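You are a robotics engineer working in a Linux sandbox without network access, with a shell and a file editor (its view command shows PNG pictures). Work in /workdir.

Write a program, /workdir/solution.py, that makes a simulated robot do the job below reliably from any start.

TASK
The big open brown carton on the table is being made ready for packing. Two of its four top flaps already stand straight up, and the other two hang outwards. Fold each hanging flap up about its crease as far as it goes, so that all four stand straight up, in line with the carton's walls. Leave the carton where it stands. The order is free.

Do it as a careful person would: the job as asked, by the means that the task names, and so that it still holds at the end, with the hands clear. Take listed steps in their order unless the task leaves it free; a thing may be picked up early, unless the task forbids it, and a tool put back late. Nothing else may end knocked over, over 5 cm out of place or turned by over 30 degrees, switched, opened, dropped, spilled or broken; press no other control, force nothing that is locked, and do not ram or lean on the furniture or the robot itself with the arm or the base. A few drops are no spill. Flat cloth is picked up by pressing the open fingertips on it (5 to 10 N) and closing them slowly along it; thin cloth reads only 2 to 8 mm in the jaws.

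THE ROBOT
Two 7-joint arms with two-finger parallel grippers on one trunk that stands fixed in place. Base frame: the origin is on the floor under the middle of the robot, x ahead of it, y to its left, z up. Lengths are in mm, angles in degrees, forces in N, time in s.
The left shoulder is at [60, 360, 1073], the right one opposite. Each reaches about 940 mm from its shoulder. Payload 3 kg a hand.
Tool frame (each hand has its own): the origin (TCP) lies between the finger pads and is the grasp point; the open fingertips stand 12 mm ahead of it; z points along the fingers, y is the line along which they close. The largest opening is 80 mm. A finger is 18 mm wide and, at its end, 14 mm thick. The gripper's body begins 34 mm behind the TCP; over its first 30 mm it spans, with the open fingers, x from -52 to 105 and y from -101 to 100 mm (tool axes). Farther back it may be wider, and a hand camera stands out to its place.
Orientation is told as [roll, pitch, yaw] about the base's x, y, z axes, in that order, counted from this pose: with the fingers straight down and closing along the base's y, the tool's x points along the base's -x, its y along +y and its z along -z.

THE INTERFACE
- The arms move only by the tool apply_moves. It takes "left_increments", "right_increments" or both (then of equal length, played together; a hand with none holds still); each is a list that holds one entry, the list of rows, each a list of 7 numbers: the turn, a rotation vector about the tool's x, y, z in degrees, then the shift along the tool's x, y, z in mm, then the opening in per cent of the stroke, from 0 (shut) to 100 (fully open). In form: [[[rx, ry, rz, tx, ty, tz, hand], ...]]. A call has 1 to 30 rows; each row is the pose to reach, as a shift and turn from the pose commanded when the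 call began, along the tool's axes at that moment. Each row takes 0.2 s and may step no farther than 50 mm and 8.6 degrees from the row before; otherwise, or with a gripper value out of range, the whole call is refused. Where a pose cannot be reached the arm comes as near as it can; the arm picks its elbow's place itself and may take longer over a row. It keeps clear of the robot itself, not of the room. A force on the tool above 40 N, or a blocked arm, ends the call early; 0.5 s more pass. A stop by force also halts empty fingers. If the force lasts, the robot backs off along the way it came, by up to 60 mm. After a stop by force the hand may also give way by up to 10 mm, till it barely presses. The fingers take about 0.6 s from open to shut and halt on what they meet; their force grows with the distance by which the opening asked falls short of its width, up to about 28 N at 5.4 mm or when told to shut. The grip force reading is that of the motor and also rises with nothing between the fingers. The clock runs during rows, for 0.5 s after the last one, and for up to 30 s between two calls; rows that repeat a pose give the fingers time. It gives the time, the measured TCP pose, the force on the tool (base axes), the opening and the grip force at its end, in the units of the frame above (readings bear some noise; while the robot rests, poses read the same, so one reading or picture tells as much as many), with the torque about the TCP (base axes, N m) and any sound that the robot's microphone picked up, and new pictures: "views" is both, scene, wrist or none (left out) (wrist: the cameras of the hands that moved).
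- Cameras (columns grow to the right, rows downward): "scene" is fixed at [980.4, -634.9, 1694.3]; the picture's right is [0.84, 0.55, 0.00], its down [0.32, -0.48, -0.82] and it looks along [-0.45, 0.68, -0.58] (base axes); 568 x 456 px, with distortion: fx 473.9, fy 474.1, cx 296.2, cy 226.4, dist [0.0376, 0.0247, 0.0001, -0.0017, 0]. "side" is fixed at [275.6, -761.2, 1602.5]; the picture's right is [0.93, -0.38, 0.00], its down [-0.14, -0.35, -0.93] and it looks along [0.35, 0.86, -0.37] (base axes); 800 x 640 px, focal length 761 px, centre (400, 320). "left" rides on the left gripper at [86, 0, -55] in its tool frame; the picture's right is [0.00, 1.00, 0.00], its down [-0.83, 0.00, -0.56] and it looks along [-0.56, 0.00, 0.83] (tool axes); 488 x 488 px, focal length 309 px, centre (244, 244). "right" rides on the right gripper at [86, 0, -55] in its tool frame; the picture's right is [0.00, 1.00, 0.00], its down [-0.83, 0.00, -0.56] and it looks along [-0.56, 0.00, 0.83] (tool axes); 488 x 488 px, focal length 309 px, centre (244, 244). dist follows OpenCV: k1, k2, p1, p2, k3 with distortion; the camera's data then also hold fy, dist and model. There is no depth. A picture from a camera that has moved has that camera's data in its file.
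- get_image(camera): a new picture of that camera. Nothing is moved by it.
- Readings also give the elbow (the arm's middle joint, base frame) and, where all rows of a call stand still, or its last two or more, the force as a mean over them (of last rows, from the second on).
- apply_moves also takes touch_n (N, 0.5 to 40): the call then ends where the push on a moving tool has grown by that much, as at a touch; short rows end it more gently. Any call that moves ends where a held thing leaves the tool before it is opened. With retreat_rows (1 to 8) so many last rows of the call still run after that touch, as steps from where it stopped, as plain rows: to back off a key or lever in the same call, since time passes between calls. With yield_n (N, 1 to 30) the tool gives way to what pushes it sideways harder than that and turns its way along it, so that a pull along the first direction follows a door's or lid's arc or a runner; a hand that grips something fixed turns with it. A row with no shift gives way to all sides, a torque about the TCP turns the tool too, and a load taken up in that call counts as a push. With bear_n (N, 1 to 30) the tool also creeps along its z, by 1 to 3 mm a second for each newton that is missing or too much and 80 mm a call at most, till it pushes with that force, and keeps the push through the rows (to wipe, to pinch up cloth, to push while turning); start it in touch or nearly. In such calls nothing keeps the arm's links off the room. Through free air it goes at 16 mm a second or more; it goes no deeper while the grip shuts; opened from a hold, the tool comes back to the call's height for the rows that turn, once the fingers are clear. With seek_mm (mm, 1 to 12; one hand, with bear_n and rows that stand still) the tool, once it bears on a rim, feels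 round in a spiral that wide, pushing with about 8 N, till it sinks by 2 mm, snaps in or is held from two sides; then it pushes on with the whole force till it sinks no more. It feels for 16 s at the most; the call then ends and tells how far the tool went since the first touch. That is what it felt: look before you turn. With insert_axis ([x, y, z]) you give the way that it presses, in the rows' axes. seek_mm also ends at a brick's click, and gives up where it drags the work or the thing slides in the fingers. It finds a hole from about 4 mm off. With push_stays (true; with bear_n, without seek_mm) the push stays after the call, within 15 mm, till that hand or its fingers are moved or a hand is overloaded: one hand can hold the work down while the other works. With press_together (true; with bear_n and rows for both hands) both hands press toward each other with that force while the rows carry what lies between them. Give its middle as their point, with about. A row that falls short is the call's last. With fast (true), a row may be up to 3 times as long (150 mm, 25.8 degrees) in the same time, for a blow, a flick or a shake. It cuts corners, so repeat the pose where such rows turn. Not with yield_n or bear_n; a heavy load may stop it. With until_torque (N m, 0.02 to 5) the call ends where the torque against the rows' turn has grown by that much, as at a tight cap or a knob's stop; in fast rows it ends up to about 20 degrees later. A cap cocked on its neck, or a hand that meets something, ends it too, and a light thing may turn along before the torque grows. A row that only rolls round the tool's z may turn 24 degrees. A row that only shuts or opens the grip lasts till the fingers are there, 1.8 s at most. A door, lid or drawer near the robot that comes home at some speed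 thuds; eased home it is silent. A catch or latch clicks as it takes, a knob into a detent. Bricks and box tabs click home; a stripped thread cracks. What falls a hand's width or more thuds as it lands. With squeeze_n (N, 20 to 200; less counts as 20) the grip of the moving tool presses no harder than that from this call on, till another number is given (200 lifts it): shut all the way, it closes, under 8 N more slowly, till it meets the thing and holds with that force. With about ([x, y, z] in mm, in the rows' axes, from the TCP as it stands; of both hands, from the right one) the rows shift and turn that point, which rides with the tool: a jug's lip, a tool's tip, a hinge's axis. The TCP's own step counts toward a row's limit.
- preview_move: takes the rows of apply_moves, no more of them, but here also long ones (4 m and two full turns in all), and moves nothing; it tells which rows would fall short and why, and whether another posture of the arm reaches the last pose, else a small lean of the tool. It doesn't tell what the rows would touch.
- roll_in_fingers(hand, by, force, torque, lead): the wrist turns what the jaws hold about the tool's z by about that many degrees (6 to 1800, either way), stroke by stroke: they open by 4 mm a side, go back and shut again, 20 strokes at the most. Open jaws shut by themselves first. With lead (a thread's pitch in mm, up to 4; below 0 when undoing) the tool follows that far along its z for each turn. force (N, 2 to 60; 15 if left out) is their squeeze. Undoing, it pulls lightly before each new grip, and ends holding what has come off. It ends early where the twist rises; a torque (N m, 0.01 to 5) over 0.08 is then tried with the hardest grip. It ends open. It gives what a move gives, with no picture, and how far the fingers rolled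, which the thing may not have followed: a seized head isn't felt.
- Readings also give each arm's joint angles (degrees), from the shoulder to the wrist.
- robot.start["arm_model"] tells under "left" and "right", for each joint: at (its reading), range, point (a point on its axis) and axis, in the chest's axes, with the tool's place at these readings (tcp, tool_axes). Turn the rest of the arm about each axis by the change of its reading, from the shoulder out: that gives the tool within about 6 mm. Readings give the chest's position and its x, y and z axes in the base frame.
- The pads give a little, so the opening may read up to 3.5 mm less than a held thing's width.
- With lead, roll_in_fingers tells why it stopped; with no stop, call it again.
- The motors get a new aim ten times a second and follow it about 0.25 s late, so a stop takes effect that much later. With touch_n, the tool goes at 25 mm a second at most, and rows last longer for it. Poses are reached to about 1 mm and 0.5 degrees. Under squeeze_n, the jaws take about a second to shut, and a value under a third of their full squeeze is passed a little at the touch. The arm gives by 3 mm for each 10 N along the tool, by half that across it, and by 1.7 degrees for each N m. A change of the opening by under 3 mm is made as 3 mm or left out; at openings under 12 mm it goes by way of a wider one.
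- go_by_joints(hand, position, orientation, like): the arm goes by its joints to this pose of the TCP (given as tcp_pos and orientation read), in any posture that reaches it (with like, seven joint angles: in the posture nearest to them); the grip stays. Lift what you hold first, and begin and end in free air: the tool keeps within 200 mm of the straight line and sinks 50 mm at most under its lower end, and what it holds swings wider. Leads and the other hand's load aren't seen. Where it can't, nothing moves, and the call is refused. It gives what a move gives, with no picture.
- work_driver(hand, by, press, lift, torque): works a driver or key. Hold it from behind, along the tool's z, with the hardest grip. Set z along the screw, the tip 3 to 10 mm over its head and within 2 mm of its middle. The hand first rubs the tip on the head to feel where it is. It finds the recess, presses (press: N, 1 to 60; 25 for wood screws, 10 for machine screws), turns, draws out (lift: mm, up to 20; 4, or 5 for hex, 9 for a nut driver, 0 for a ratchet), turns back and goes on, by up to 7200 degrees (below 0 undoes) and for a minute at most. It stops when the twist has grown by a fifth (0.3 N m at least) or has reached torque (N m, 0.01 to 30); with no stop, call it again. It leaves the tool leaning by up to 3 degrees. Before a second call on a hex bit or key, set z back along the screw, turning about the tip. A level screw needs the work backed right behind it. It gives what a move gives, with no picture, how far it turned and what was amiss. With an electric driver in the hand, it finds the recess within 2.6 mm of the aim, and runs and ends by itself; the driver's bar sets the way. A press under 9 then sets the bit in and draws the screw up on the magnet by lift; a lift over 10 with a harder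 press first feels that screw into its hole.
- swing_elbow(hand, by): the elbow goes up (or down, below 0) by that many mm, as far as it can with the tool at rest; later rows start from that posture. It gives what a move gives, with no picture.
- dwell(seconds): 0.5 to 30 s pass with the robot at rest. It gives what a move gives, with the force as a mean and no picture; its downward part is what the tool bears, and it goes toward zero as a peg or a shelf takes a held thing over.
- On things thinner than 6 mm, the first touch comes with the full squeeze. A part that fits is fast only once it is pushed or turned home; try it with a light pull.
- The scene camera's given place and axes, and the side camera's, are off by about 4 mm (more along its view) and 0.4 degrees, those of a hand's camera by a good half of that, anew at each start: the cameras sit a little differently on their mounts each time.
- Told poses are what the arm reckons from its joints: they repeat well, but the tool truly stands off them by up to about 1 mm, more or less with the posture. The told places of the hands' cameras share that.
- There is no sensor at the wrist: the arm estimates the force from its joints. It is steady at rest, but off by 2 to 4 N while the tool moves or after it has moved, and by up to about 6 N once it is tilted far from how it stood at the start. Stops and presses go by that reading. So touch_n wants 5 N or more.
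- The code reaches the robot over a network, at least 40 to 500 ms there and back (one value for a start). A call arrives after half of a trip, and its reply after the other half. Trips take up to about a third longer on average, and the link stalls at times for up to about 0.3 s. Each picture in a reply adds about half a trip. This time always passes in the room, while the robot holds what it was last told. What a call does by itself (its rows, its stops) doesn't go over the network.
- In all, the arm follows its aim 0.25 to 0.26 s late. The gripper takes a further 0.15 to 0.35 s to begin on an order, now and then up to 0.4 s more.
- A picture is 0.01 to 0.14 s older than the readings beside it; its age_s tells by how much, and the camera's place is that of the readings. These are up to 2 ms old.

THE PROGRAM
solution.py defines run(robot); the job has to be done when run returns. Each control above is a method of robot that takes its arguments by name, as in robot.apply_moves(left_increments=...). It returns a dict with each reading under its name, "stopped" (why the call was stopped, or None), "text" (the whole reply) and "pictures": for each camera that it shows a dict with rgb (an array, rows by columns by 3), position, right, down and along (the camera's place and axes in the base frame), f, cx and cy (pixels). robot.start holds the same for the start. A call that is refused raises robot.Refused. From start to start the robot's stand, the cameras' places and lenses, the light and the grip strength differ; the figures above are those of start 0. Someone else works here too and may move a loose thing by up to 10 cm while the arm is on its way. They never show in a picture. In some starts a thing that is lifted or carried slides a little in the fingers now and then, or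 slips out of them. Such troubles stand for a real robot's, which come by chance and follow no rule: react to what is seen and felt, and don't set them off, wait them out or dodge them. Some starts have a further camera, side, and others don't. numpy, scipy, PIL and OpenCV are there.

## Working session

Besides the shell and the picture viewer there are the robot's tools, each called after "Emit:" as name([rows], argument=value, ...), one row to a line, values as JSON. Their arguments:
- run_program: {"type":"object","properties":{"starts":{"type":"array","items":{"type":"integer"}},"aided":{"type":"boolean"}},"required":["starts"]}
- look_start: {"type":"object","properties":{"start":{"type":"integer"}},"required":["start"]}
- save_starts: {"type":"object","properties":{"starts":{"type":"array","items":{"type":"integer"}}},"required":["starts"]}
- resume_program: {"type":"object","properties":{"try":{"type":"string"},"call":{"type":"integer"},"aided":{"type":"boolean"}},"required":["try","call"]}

Start 0 reads:
time: 0.0
left_tcp_pos: [445.9, 190.7, 1415.4]
left_orientation: [0.0, 0.0, 0.0]
left_wrist_force: [0.0, 0.0, 0.0]
left_wrist_torque: [0.0, 0.0, 0.0]
left_grip_width: 79.9
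left_grip_force: 0.1
left_joint angles: [8.9, -13.2, 11.4, 80.3, 2.8, 112.5, 21.2]
left_elbow: [64.0, 343.0, 1399.1]
right_tcp_pos: [381.3, -152.6, 1442.7]
right_orientation: [-0.1, 0.0, 0.0]
right_wrist_force: [0.0, 0.0, 0.0]
right_wrist_torque: [0.0, 0.0, 0.0]
right_grip_width: 79.9
right_grip_force: 0.0
right_joint angles: [24.8, -16.2, 5.7, 78.6, 1.7, 117.5, 31.1]
right_elbow: [47.9, -356.2, 1399.1]
chest position: [0.2, -0.2, 1072.9]
chest axes: [[1.0, 0.0, 0.0], [0.0, 1.0, 0.0], [0.0, 0.0, 1.0]]
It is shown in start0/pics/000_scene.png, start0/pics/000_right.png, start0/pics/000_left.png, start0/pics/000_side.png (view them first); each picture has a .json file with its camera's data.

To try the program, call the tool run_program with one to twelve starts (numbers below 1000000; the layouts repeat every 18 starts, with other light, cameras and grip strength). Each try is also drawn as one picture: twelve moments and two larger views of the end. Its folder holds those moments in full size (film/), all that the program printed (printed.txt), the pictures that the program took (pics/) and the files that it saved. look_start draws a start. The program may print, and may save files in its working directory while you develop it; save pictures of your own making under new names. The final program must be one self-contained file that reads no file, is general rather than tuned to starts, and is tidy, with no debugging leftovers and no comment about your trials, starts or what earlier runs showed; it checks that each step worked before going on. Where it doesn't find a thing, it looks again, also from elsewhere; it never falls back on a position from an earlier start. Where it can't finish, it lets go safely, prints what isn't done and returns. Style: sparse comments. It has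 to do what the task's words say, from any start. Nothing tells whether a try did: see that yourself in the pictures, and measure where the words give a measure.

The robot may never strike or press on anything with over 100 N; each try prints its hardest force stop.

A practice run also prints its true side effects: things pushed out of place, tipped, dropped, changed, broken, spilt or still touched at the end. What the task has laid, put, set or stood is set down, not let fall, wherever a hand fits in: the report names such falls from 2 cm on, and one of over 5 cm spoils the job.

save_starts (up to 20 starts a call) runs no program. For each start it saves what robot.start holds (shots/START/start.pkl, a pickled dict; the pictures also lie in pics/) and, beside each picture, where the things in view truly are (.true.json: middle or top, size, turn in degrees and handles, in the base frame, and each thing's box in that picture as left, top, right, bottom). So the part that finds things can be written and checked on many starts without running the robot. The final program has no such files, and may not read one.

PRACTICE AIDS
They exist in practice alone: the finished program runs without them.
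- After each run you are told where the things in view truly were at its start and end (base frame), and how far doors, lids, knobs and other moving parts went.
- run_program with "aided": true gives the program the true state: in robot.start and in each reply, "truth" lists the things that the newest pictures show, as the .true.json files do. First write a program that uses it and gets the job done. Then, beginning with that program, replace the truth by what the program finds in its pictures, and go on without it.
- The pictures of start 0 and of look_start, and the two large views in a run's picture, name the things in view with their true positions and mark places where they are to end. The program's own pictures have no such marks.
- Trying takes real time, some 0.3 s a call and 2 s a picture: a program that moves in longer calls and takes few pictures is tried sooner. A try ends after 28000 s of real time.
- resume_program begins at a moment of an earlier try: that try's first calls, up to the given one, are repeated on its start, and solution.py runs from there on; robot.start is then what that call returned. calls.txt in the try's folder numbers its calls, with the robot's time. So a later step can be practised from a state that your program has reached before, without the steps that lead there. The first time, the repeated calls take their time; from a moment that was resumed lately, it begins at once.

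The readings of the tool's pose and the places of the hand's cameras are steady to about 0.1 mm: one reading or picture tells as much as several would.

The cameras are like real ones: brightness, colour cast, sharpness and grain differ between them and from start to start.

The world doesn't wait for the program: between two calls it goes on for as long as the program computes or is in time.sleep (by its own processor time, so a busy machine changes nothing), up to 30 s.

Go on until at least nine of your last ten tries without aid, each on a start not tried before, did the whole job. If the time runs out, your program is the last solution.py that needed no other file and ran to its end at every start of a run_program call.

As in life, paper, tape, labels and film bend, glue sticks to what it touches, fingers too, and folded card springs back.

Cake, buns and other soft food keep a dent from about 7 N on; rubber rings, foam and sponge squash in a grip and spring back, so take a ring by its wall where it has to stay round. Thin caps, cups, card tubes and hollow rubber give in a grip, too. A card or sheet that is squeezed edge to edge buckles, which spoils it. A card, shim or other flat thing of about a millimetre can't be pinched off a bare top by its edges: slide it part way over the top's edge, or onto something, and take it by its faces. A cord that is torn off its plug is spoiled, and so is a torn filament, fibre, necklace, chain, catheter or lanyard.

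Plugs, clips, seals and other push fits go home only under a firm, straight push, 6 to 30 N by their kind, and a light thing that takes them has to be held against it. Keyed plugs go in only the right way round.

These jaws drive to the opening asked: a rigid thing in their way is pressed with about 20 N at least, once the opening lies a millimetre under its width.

```bash
cd /workdir; ls -laR . | head -50; for f in start0/pics/*.json; do echo $f; cat $f; echo; done; nproc; python3 -V; python3 -c "import cv2, scipy, numpy; print(cv2.__version__, scipy.__version__, numpy.__version__)"
```

```text
.:
total 16
drwxr-xr-x  4 agent agent 4096 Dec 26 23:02 .
drwxr-xr-x 22 root  root  4096 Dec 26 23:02 ..
drwxr-xr-x  2 agent agent 4096 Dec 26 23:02 pics
drwxr-xr-x  3 agent agent 4096 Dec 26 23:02 start0

./pics:
total 8
drwxr-xr-x 2 agent agent 4096 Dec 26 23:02 .
drwxr-xr-x 4 agent agent 4096 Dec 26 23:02 ..

./start0:
total 12
drwxr-xr-x 3 agent agent 4096 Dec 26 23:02 .
drwxr-xr-x 4 agent agent 4096 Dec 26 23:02 ..
drwxr-xr-x 2 agent agent 4096 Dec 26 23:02 pics

./start0/pics:
total 1576
drwxr-xr-x 2 agent agent   4096 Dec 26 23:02 .
drwxr-xr-x 3 agent agent   4096 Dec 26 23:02 ..
-rw-r--r-- 1 agent agent    193 Jan  1  1970 000_left.json
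-rw-r--r-- 1 agent agent 311024 Jan  1  1970 000_left.png
-rw-r--r-- 1 agent agent    195 Jan  1  1970 000_right.json
-rw-r--r-- 1 agent agent 248018 Jan  1  1970 000_right.png
-rw-r--r-- 1 agent agent    274 Jan  1  1970 000_scene.json
-rw-r--r-- 1 agent agent 371169 Jan  1  1970 000_scene.png
-rw-r--r-- 1 agent agent    193 Jan  1  1970 000_side.json
-rw-r--r-- 1 agent agent 653695 Jan  1  1970 000_side.png
start0/pics/000_left.json
{"position": [361.0, 190.3, 1470.3], "right": [-0.0012, 1.0, -0.0002], "down": [0.8271, 0.001, 0.5622], "along": [0.5622, 0.0005, -0.8271], "f": 308.8, "cx": 244.0, "cy": 244.0, "age_s": 0.048}
start0/pics/000_right.json
{"position": [295.7, -152.2, 1495.8], "right": [0.0001, 1.0, -0.0015], "down": [0.8274, 0.0007, 0.5616], "along": [0.5616, -0.0013, -0.8274], "f": 308.8, "cx": 244.0, "cy": 244.0, "age_s": 0.047}
start0/pics/000_scene.json
{"position": [980.4, -634.9, 1694.3], "right": [0.8356, 0.5493, 0.0], "down": [0.3166, -0.4816, -0.8172], "along": [-0.4489, 0.6829, -0.5763], "f": 473.9, "cx": 296.2, "cy": 226.4, "fy": 474.1, "dist": [0.0376, 0.0247, 0.0001, -0.0017, 0], "model": "radial", "age_s": 0.046}
start0/pics/000_side.json
{"position": [275.6, -761.2, 1602.5], "right": [0.925, -0.38, 0.0], "down": [-0.1418, -0.3452, -0.9277], "along": [0.3525, 0.8582, -0.3732], "f": 761.2, "cx": 400.0, "cy": 320.0, "age_s": 0.06}
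2
Python 3.13.15
4.12.0 1.16.1 2.3.5
```

View /workdir/start0/pics/000_scene.png

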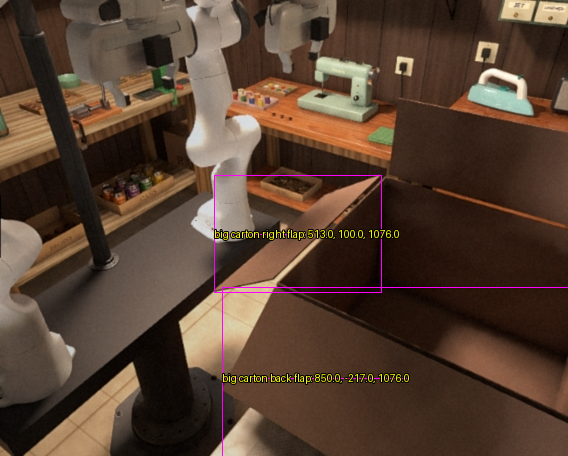

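View /workdir/start0/pics/000_right.png

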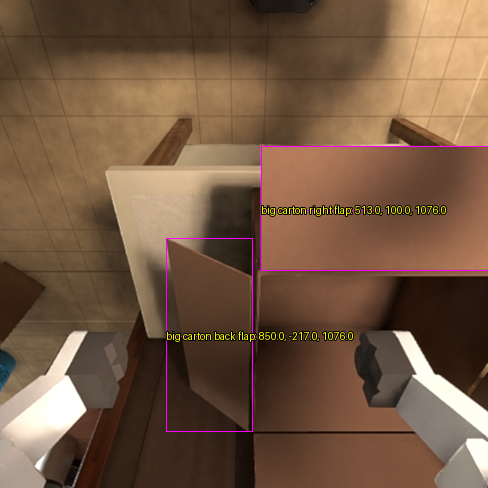

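View /workdir/start0/pics/000_left.png

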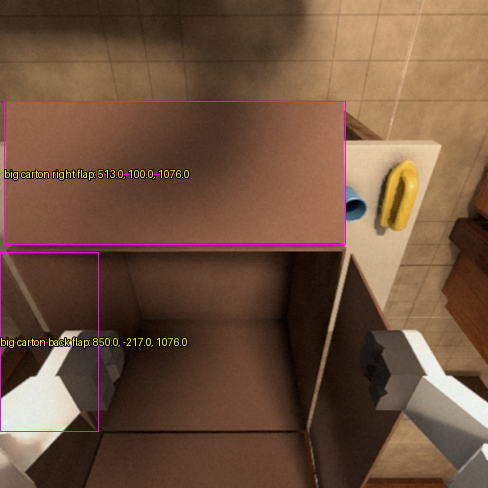

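View /workdir/start0/pics/000_side.png

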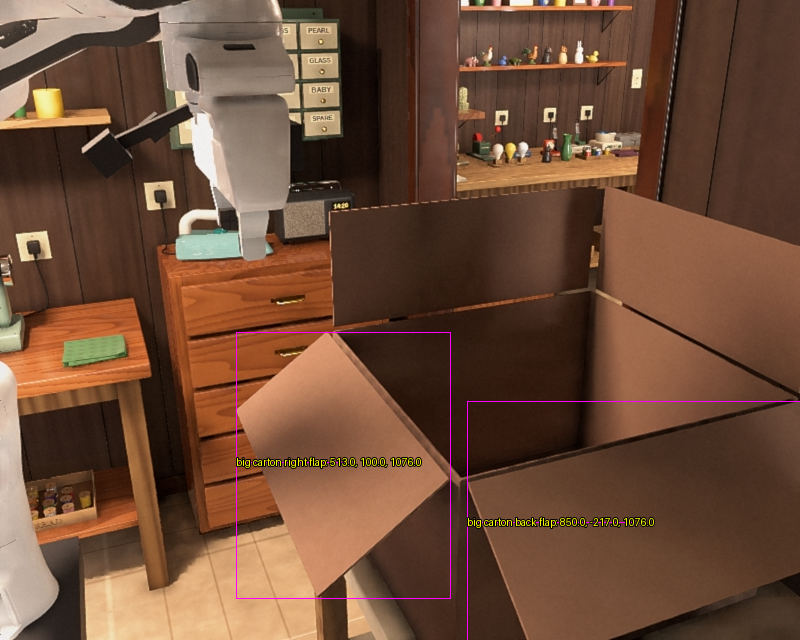

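Emit:
save_starts(starts=[0,1,2,3,4,5,6,7,8,9,10,11,12,13,14,15,16,17])

```text
shots/0: start.pkl, pics/000_scene.true.json, pics/000_right.true.json, pics/000_left.true.json, pics/000_side.true.json
shots/1: start.pkl, pics/000_scene.true.json, pics/000_right.true.json, pics/000_left.true.json, pics/000_side.true.json
shots/2: start.pkl, pics/000_scene.true.json, pics/000_right.true.json, pics/000_left.true.json, pics/000_side.true.json
shots/3: start.pkl, pics/000_scene.true.json, pics/000_right.true.json, pics/000_left.true.json, pics/000_side.true.json
shots/4: start.pkl, pics/000_scene.true.json, pics/000_right.true.json, pics/000_left.true.json, pics/000_side.true.json
shots/5: start.pkl, pics/000_scene.true.json, pics/000_right.true.json, pics/000_left.true.json, pics/000_side.true.json
shots/6: start.pkl, pics/000_scene.true.json, pics/000_right.true.json, pics/000_left.true.json, pics/000_side.true.json
shots/7: start.pkl, pics/000_scene.true.json, pics/000_right.true.json, pics/000_left.true.json, pics/000_side.true.json
shots/8: start.pkl, pics/000_scene.true.json, pics/000_right.true.json, pics/000_left.true.json, pics/000_side.true.json
shots/9: start.pkl, pics/000_scene.true.json, pics/000_right.true.json, pics/000_left.true.json, pics/000_side.true.json
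shots/10: start.pkl, pics/000_scene.true.json, pics/000_right.true.json, pics/000_left.true.json, pics/000_side.true.json
shots/11: start.pkl, pics/000_scene.true.json, pics/000_right.true.json, pics/000_left.true.json, pics/000_side.true.json
shots/12: start.pkl, pics/000_scene.true.json, pics/000_right.true.json, pics/000_left.true.json, pics/000_side.true.json
shots/13: start.pkl, pics/000_scene.true.json, pics/000_right.true.json, pics/000_left.true.json, pics/000_side.true.json
shots/14: start.pkl, pics/000_scene.true.json, pics/000_right.true.json, pics/000_left.true.json, pics/000_side.true.json
shots/15: start.pkl, pics/000_scene.true.json, pics/000_right.true.json, pics/000_left.true.json, pics/000_side.true.json
shots/16: start.pkl, pics/000_scene.true.json, pics/000_right.true.json, pics/000_left.true.json, pics/000_side.true.json
shots/17: start.pkl, pics/000_scene.true.json, pics/000_right.true.json, pics/000_left.true.json, pics/000_side.true.json
```

```bash
cd /workdir; ls shots/0 shots/0/pics; for f in shots/0/pics/*.true.json; do echo $f; cat $f; echo; done; python3 -c "
import pickle
s=pickle.load(open('shots/0/start.pkl','rb'))
for k,v in s.items():
    if k=='pictures':
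        for c,p in v.items(): print(c,{a:(b if a!='rgb' else b.shape) for a,b in p.items()})
    else: print(k,repr(v))
"
```

```text
shots/0:
pics
start.pkl

shots/0/pics:
000_left.json
000_left.png
000_left.true.json
000_right.json
000_right.png
000_right.true.json
000_scene.json
000_scene.png
000_scene.true.json
000_side.json
000_side.png
000_side.true.json
shots/0/pics/000_left.true.json
{"time_s": 0.0, "things": [{"name": "big carton right flap", "centre": [513.0, 100.0, 1076.0], "moves": "turns", "axis": [0.0, -1.0, 0.0], "pivot": [593.0, 100.0, 1131.0], "now": 125.3, "shut_open": [0.0, 172.0], "box": [4, 101, 345, 244]}, {"name": "big carton back flap", "centre": [850.0, -217.0, 1076.0], "moves": "turns", "axis": [1.0, 0.0, 0.0], "pivot": [850.0, -137.0, 1131.0], "now": 125.3, "shut_open": [0.0, 172.0], "box": [0, 252, 98, 431]}]}
shots/0/pics/000_right.true.json
{"time_s": 0.0, "things": [{"name": "big carton right flap", "centre": [513.0, 100.0, 1076.0], "moves": "turns", "axis": [0.0, -1.0, 0.0], "pivot": [593.0, 100.0, 1131.0], "now": 125.3, "shut_open": [0.0, 172.0], "box": [261, 146, 488, 270]}, {"name": "big carton back flap", "centre": [850.0, -217.0, 1076.0], "moves": "turns", "axis": [1.0, 0.0, 0.0], "pivot": [850.0, -137.0, 1131.0], "now": 125.3, "shut_open": [0.0, 172.0], "box": [166, 238, 252, 431]}]}
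shots/0/pics/000_scene.true.json
{"time_s": 0.0, "things": [{"name": "big carton right flap", "centre": [513.0, 100.0, 1076.0], "moves": "turns", "axis": [0.0, -1.0, 0.0], "pivot": [593.0, 100.0, 1131.0], "now": 125.3, "shut_open": [0.0, 172.0], "box": [214, 175, 381, 292]}, {"name": "big carton back flap", "centre": [850.0, -217.0, 1076.0], "moves": "turns", "axis": [1.0, 0.0, 0.0], "pivot": [850.0, -137.0, 1131.0], "now": 125.3, "shut_open": [0.0, 172.0], "box": [222, 287, 593, 465]}]}
shots/0/pics/000_side.true.json
{"time_s": 0.0, "things": [{"name": "big carton right flap", "centre": [513.0, 100.0, 1076.0], "moves": "turns", "axis": [0.0, -1.0, 0.0], "pivot": [593.0, 100.0, 1131.0], "now": 125.3, "shut_open": [0.0, 172.0], "box": [236, 332, 450, 598]}, {"name": "big carton back flap", "centre": [850.0, -217.0, 1076.0], "moves": "turns", "axis": [1.0, 0.0, 0.0], "pivot": [850.0, -137.0, 1131.0], "now": 125.3, "shut_open": [0.0, 172.0], "box": [467, 401, 800, 640]}]}
stopped None
text 'time: 0.0\nleft_tcp_pos: [445.9, 190.7, 1415.4]\nleft_orientation: [0.0, 0.0, 0.0]\nleft_wrist_force: [0.0, 0.0, 0.0]\nleft_wrist_torque: [0.0, 0.0, 0.0]\nleft_grip_width: 79.9\nleft_grip_force: 0.1\nleft_joint angles: [8.9, -13.2, 11.4, 80.3, 2.8, 112.5, 21.2]\nleft_elbow: [64.0, 343.0, 1399.1]\nright_tcp_pos: [381.3, -152.6, 1442.7]\nright_orientation: [-0.1, 0.0, 0.0]\nright_wrist_force: [0.0, 0.0, 0.0]\nright_wrist_torque: [0.0, 0.0, 0.0]\nright_grip_width: 79.9\nright_grip_force: 0.0\nright_joint angles: [24.8, -16.2, 5.7, 78.6, 1.7, 117.5, 31.1]\nright_elbow: [47.9, -356.2, 1399.1]\nchest position: [0.2, -0.2, 1072.9]\nchest axes: [[1.0, 0.0, 0.0], [0.0, 1.0, 0.0], [0.0, 0.0, 1.0]]'
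time 0.0
left_tcp_pos [445.9, 190.7, 1415.4]
left_orientation [0.0, 0.0, 0.0]
left_wrist_force [0.0, 0.0, 0.0]
left_wrist_torque [0.0, 0.0, 0.0]
left_grip_width 79.9
left_grip_force 0.1
left_joint angles [8.9, -13.2, 11.4, 80.3, 2.8, 112.5, 21.2]
left_elbow [64.0, 343.0, 1399.1]
right_tcp_pos [381.3, -152.6, 1442.7]
right_orientation [-0.1, 0.0, 0.0]
right_wrist_force [0.0, 0.0, 0.0]
right_wrist_torque [0.0, 0.0, 0.0]
right_grip_width 79.9
right_grip_force 0.0
right_joint angles [24.8, -16.2, 5.7, 78.6, 1.7, 117.5, 31.1]
right_elbow [47.9, -356.2, 1399.1]
chest position [0.2, -0.2, 1072.9]
chest axes [[1.0, 0.0, 0.0], [0.0, 1.0, 0.0], [0.0, 0.0, 1.0]]
scene {'position': array([ 980.4, -634.9, 1694.3]), 'right': array([0.8356, 0.5493, 0.    ]), 'down': array([ 0.3166, -0.4816, -0.8172]), 'along': array([-0.4489,  0.6829, -0.5763]), 'f': 473.9, 'cx': 296.2, 'cy': 226.4, 'fy': 474.1, 'dist': array([ 0.0376,  0.0247,  0.0001, -0.0017,  0.    ]), 'model': 'radial', 'age_s': 0.046, 'rgb': (456, 568, 3)}
right {'position': array([ 295.7, -152.2, 1495.8]), 'right': array([ 1.0e-04,  1.0e+00, -1.5e-03]), 'down': array([8.274e-01, 7.000e-04, 5.616e-01]), 'along': array([ 0.5616, -0.0013, -0.8274]), 'f': 308.8, 'cx': 244.0, 'cy': 244.0, 'age_s': 0.047, 'rgb': (488, 488, 3)}
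left {'position': array([ 361. ,  190.3, 1470.3]), 'right': array([-1.2e-03,  1.0e+00, -2.0e-04]), 'down': array([0.8271, 0.001 , 0.5622]), 'along': array([ 5.622e-01,  5.000e-04, -8.271e-01]), 'f': 308.8, 'cx': 244.0, 'cy': 244.0, 'age_s': 0.048, 'rgb': (488, 488, 3)}
side {'position': array([ 275.6, -761.2, 1602.5]), 'right': array([ 0.925, -0.38 ,  0.   ]), 'down': array([-0.1418, -0.3452, -0.9277]), 'along': array([ 0.3525,  0.8582, -0.3732]), 'f': 761.2, 'cx': 400.0, 'cy': 320.0, 'age_s': 0.06, 'rgb': (640, 800, 3)}
arm_model {'left': {'at': [8.91, -13.16, 11.44, 80.33, 2.79, 112.54, 21.16], 'range': [[-164.0, 164.0], [-99.0, 99.0], [-164.0, 164.0], [6.0, 174.0], [-164.0, 164.0], [-33.0, 179.0], [-209.0, 119.0]], 'point': [[60.0, 360.0, 0.0], [60.0, 360.0, 0.0], [-11.1, 371.1, 307.7], [64.2, 342.8, 326.1], [364.0, 222.5, 549.5], [364.0, 222.5, 549.5], [446.1, 190.8, 442.5]], 'axis': [[0.0, 0.0, -1.0], [0.1549, 0.9879, 0.0], [0.225, -0.0353, -0.9737], [0.3427, 0.9384, 0.0452], [-0.8614, 0.3331, -0.3836], [0.3605, 0.9327, 0.0002], [-0.0003, -0.0001, 1.0]], 'slides': [False, False, False, False, False, False, False], 'tcp': [446.1, 190.8, 342.5], 'tool_axes': [[-1.0, -0.0005, -0.0003], [-0.0005, 1.0, 0.0001], [0.0003, 0.0001, -1.0]]}, 'right': {'at': [24.77, -16.15, 5.74, 78.57, 1.75, 117.53, 31.11], 'range': [[-164.0, 164.0], [-99.0, 99.0], [-164.0, 164.0], [6.0, 174.0], [-164.0, 164.0], [-33.0, 179.0], [-209.0, 119.0]], 'point': [[60.0, -360.0, 0.0], [60.0, -360.0, 0.0], [-19.8, -396.8, 303.5], [48.3, -356.3, 326.4], [306.0, -197.7, 576.8], [306.0, -197.7, 576.8], [381.4, -152.4, 469.7]], 'axis': [[0.0, 0.0, 1.0], [-0.4189, 0.908, 0.0], [-0.2526, -0.1165, 0.9605], [-0.5041, 0.8632, -0.0278], [0.7595, 0.4584, 0.4616], [-0.5164, 0.8564, -0.0008], [-0.0002, -0.0011, -1.0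]], 'slides': [False, False, False, False, False, False, False], 'tcp': [381.4, -152.5, 369.7], 'tool_axes': [[-1.0, 0.0004, 0.0002], [0.0004, 1.0, -0.0011], [-0.0002, -0.0011, -1.0]]}}
```

```bash
cd /workdir; python3 -c "
import pickle,json,glob
for i in range(18):
    s=pickle.load(open(f'shots/{i}/start.pkl','rb'))
    print(i, list(s['pictures']), s['left_tcp_pos'], s['right_tcp_pos'], s['chest position'], s['pictures']['scene']['position'])
    seen={}
    for f in glob.glob(f'shots/{i}/pics/*.true.json'):
        d=json.load(open(f))
        for t in (d if isinstance(d,list) else d.get('things',d)):
            seen[t['name']]={k:v for k,v in t.items() if k not in('box','name')}
    for k,v in seen.items(): print('    ',k,v)
"
```

```text
0 ['scene', 'right', 'left', 'side'] [445.9, 190.7, 1415.4] [381.3, -152.6, 1442.7] [0.2, -0.2, 1072.9] [ 980.4 -634.9 1694.3]
     big carton right flap {'centre': [513.0, 100.0, 1076.0], 'moves': 'turns', 'axis': [0.0, -1.0, 0.0], 'pivot': [593.0, 100.0, 1131.0], 'now': 125.3, 'shut_open': [0.0, 172.0]}
     big carton back flap {'centre': [850.0, -217.0, 1076.0], 'moves': 'turns', 'axis': [1.0, 0.0, 0.0], 'pivot': [850.0, -137.0, 1131.0], 'now': 125.3, 'shut_open': [0.0, 172.0]}
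1 ['scene', 'right', 'left', 'side'] [422.0, 239.4, 1420.7] [377.9, -160.2, 1444.5] [0.1, -0.0, 1073.0] [1028.2 -433.4 1784.1]
     big carton right flap {'centre': [513.0, 200.0, 1076.0], 'moves': 'turns', 'axis': [0.0, -1.0, 0.0], 'pivot': [593.0, 200.0, 1131.0], 'now': 125.3, 'shut_open': [0.0, 172.0]}
     big carton back flap {'centre': [850.0, -117.0, 1076.0], 'moves': 'turns', 'axis': [1.0, 0.0, 0.0], 'pivot': [850.0, -37.0, 1131.0], 'now': 125.3, 'shut_open': [0.0, 172.0]}
2 ['scene', 'right', 'left', 'side'] [376.8, 161.8, 1449.6] [365.5, -186.4, 1438.9] [-0.1, -0.0, 1073.0] [ 938.5  443.9 1867.6]
     big carton right flap {'centre': [513.0, 150.0, 1076.0], 'moves': 'turns', 'axis': [0.0, -1.0, 0.0], 'pivot': [593.0, 150.0, 1131.0], 'now': 125.3, 'shut_open': [0.0, 172.0]}
     big carton back flap {'centre': [850.0, -167.0, 1076.0], 'moves': 'turns', 'axis': [1.0, 0.0, 0.0], 'pivot': [850.0, -87.0, 1131.0], 'now': 125.3, 'shut_open': [0.0, 172.0]}
3 ['scene', 'right', 'left', 'side'] [468.4, 126.7, 1381.6] [436.1, -212.0, 1388.3] [0.2, -0.2, 1072.9] [ 897.3  832.2 2008.8]
     big carton right flap {'centre': [513.0, 100.0, 1076.0], 'moves': 'turns', 'axis': [0.0, -1.0, 0.0], 'pivot': [593.0, 100.0, 1131.0], 'now': 125.3, 'shut_open': [0.0, 172.0]}
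     big carton back flap {'centre': [850.0, -217.0, 1076.0], 'moves': 'turns', 'axis': [1.0, 0.0, 0.0], 'pivot': [850.0, -137.0, 1131.0], 'now': 125.3, 'shut_open': [0.0, 172.0]}
4 ['scene', 'right', 'left', 'side'] [433.8, 216.9, 1370.2] [455.8, -166.1, 1398.0] [-0.0, -0.0, 1072.9] [ 480.2  647.2 1828.5]
     big carton right flap {'centre': [513.0, 200.0, 1076.0], 'moves': 'turns', 'axis': [0.0, -1.0, 0.0], 'pivot': [593.0, 200.0, 1131.0], 'now': 125.3, 'shut_open': [0.0, 172.0]}
     big carton back flap {'centre': [850.0, -117.0, 1076.0], 'moves': 'turns', 'axis': [1.0, 0.0, 0.0], 'pivot': [850.0, -37.0, 1131.0], 'now': 125.3, 'shut_open': [0.0, 172.0]}
5 ['scene', 'right', 'left', 'side'] [468.1, 232.3, 1372.9] [373.1, -171.1, 1443.4] [0.0, -0.0, 1073.0] [ 820.5 -386.8 1978.1]
     big carton right flap {'centre': [513.0, 150.0, 1076.0], 'moves': 'turns', 'axis': [0.0, -1.0, 0.0], 'pivot': [593.0, 150.0, 1131.0], 'now': 125.3, 'shut_open': [0.0, 172.0]}
     big carton back flap {'centre': [850.0, -167.0, 1076.0], 'moves': 'turns', 'axis': [1.0, 0.0, 0.0], 'pivot': [850.0, -87.0, 1131.0], 'now': 125.3, 'shut_open': [0.0, 172.0]}
     big carton front flap {'centre': [850.0, 386.0, 1228.0], 'moves': 'turns', 'axis': [-1.0, 0.0, 0.0], 'pivot': [850.0, 387.0, 1131.0], 'now': -0.0, 'shut_open': [0.0, 172.0]}
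6 ['scene', 'right', 'left', 'side'] [393.7, 115.0, 1405.0] [481.9, -295.6, 1408.9] [-0.2, 0.0, 1073.0] [ 872.5  525.8 1733.3]
     big carton right flap {'centre': [513.0, 100.0, 1076.0], 'moves': 'turns', 'axis': [0.0, -1.0, 0.0], 'pivot': [593.0, 100.0, 1131.0], 'now': 125.3, 'shut_open': [0.0, 172.0]}
     big carton back flap {'centre': [850.0, -217.0, 1076.0], 'moves': 'turns', 'axis': [1.0, 0.0, 0.0], 'pivot': [850.0, -137.0, 1131.0], 'now': 125.3, 'shut_open': [0.0, 172.0]}
7 ['scene', 'right', 'left', 'side'] [443.7, 196.4, 1396.8] [399.4, -94.7, 1393.8] [-0.0, 0.0, 1072.9] [ 725.3  525.4 1931.6]
     big carton right flap {'centre': [513.0, 200.0, 1076.0], 'moves': 'turns', 'axis': [0.0, -1.0, 0.0], 'pivot': [593.0, 200.0, 1131.0], 'now': 125.3, 'shut_open': [0.0, 172.0]}
     big carton back flap {'centre': [850.0, -117.0, 1076.0], 'moves': 'turns', 'axis': [1.0, 0.0, 0.0], 'pivot': [850.0, -37.0, 1131.0], 'now': 125.3, 'shut_open': [0.0, 172.0]}
8 ['scene', 'right', 'left', 'side'] [384.6, 144.6, 1435.5] [464.0, -142.7, 1360.2] [0.1, 0.1, 1073.0] [1038.   342.6 1864.8]
     big carton right flap {'centre': [513.0, 150.0, 1076.0], 'moves': 'turns', 'axis': [0.0, -1.0, 0.0], 'pivot': [593.0, 150.0, 1131.0], 'now': 125.3, 'shut_open': [0.0, 172.0]}
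     big carton back flap {'centre': [850.0, -167.0, 1076.0], 'moves': 'turns', 'axis': [1.0, 0.0, 0.0], 'pivot': [850.0, -87.0, 1131.0], 'now': 125.3, 'shut_open': [0.0, 172.0]}
9 ['scene', 'right', 'left', 'side'] [456.9, 162.3, 1397.9] [429.6, -226.6, 1383.9] [0.0, 0.0, 1073.0] [ 968.1 -483.4 1867. ]
     big carton right flap {'centre': [513.0, 100.0, 1076.0], 'moves': 'turns', 'axis': [0.0, -1.0, 0.0], 'pivot': [593.0, 100.0, 1131.0], 'now': 125.3, 'shut_open': [0.0, 172.0]}
     big carton back flap {'centre': [850.0, -217.0, 1076.0], 'moves': 'turns', 'axis': [1.0, 0.0, 0.0], 'pivot': [850.0, -137.0, 1131.0], 'now': 125.3, 'shut_open': [0.0, 172.0]}
10 ['scene', 'right', 'left', 'side'] [374.3, 165.5, 1452.2] [382.9, -148.7, 1442.1] [-0.1, -0.1, 1072.9] [1055.8 -390.6 1798.1]
     big carton right flap {'centre': [513.0, 200.0, 1076.0], 'moves': 'turns', 'axis': [0.0, -1.0, 0.0], 'pivot': [593.0, 200.0, 1131.0], 'now': 125.3, 'shut_open': [0.0, 172.0]}
     big carton back flap {'centre': [850.0, -117.0, 1076.0], 'moves': 'turns', 'axis': [1.0, 0.0, 0.0], 'pivot': [850.0, -37.0, 1131.0], 'now': 125.3, 'shut_open': [0.0, 172.0]}
11 ['scene', 'right', 'left', 'side'] [467.3, 216.7, 1411.7] [439.4, -206.0, 1371.5] [-0.1, 0.1, 1072.9] [ 917.7 -613.5 2234.7]
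     big carton right flap {'centre': [513.0, 150.0, 1076.0], 'moves': 'turns', 'axis': [0.0, -1.0, 0.0], 'pivot': [593.0, 150.0, 1131.0], 'now': 125.3, 'shut_open': [0.0, 172.0]}
     big carton back flap {'centre': [850.0, -167.0, 1076.0], 'moves': 'turns', 'axis': [1.0, 0.0, 0.0], 'pivot': [850.0, -87.0, 1131.0], 'now': 125.3, 'shut_open': [0.0, 172.0]}
12 ['scene', 'right', 'left', 'side'] [440.8, 203.0, 1383.6] [398.3, -101.8, 1419.3] [-0.1, -0.0, 1072.9] [ 997.7 -533.8 1704.5]
     big carton right flap {'centre': [513.0, 200.0, 1076.0], 'moves': 'turns', 'axis': [0.0, -1.0, 0.0], 'pivot': [593.0, 200.0, 1131.0], 'now': 125.3, 'shut_open': [0.0, 172.0]}
     big carton back flap {'centre': [850.0, -117.0, 1076.0], 'moves': 'turns', 'axis': [1.0, 0.0, 0.0], 'pivot': [850.0, -37.0, 1131.0], 'now': 125.3, 'shut_open': [0.0, 172.0]}
13 ['scene', 'right', 'left', 'side'] [384.0, 145.4, 1440.4] [436.3, -211.6, 1421.6] [0.0, -0.1, 1072.8] [1031.5  -56.2 1958.4]
     big carton right flap {'centre': [513.0, 150.0, 1076.0], 'moves': 'turns', 'axis': [0.0, -1.0, 0.0], 'pivot': [593.0, 150.0, 1131.0], 'now': 125.3, 'shut_open': [0.0, 172.0]}
     big carton back flap {'centre': [850.0, -167.0, 1076.0], 'moves': 'turns', 'axis': [1.0, 0.0, 0.0], 'pivot': [850.0, -87.0, 1131.0], 'now': 125.3, 'shut_open': [0.0, 172.0]}
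14 ['scene', 'right', 'left', 'side'] [445.6, 191.6, 1393.9] [316.2, -113.6, 1460.5] [-0.1, 0.1, 1073.1] [1055.9 -456.  1778.4]
     big carton right flap {'centre': [513.0, 150.0, 1076.0], 'moves': 'turns', 'axis': [0.0, -1.0, 0.0], 'pivot': [593.0, 150.0, 1131.0], 'now': 125.3, 'shut_open': [0.0, 172.0]}
     big carton back flap {'centre': [850.0, -167.0, 1076.0], 'moves': 'turns', 'axis': [1.0, 0.0, 0.0], 'pivot': [850.0, -87.0, 1131.0], 'now': 125.3, 'shut_open': [0.0, 172.0]}
15 ['scene', 'right', 'left', 'side'] [380.5, 153.6, 1439.0] [320.7, -100.3, 1434.3] [0.0, 0.1, 1073.1] [1018.  -365.9 1880.5]
     big carton right flap {'centre': [513.0, 150.0, 1076.0], 'moves': 'turns', 'axis': [0.0, -1.0, 0.0], 'pivot': [593.0, 150.0, 1131.0], 'now': 125.3, 'shut_open': [0.0, 172.0]}
     big carton back flap {'centre': [850.0, -167.0, 1076.0], 'moves': 'turns', 'axis': [1.0, 0.0, 0.0], 'pivot': [850.0, -87.0, 1131.0], 'now': 125.3, 'shut_open': [0.0, 172.0]}
16 ['scene', 'right', 'left', 'side'] [444.3, 196.5, 1396.4] [367.0, -183.6, 1439.8] [0.0, 0.0, 1072.9] [ 769.9 -531.1 1895.4]
     big carton right flap {'centre': [513.0, 150.0, 1076.0], 'moves': 'turns', 'axis': [0.0, -1.0, 0.0], 'pivot': [593.0, 150.0, 1131.0], 'now': 125.3, 'shut_open': [0.0, 172.0]}
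     big carton back flap {'centre': [850.0, -167.0, 1076.0], 'moves': 'turns', 'axis': [1.0, 0.0, 0.0], 'pivot': [850.0, -87.0, 1131.0], 'now': 125.3, 'shut_open': [0.0, 172.0]}
17 ['scene', 'right', 'left', 'side'] [372.9, 173.4, 1435.0] [444.9, -193.6, 1396.1] [0.0, -0.2, 1072.9] [ 959.4  397.1 1890.1]
     big carton right flap {'centre': [513.0, 150.0, 1076.0], 'moves': 'turns', 'axis': [0.0, -1.0, 0.0], 'pivot': [593.0, 150.0, 1131.0], 'now': 125.3, 'shut_open': [0.0, 172.0]}
     big carton back flap {'centre': [850.0, -167.0, 1076.0], 'moves': 'turns', 'axis': [1.0, 0.0, 0.0], 'pivot': [850.0, -87.0, 1131.0], 'now': 125.3, 'shut_open': [0.0, 172.0]}
```

```bash
cd /workdir; mkdir -p dev; cat > dev/sheet.py <<'E'
import pickle, numpy as np, cv2
for cam in ['scene','left','right','side']:
    ims=[]
    for i in range(18):
        s=pickle.load(open(f'shots/{i}/start.pkl','rb'))
        im=cv2.resize(s['pictures'][cam]['rgb'],(330,300 if cam in('left','right') else 264),interpolation=cv2.INTER_AREA)[:,:,::-1].copy()
        cv2.putText(im,str(i),(5,20),0,0.7,(0,255,0),2)
        ims.append(im)
    cv2.imwrite(f'dev/sheet_{cam}.png',np.vstack([np.hstack(ims[r*6:r*6+6]) for r in range(3)]))
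E
python3 dev/sheet.py
```

```text
(no output)
```

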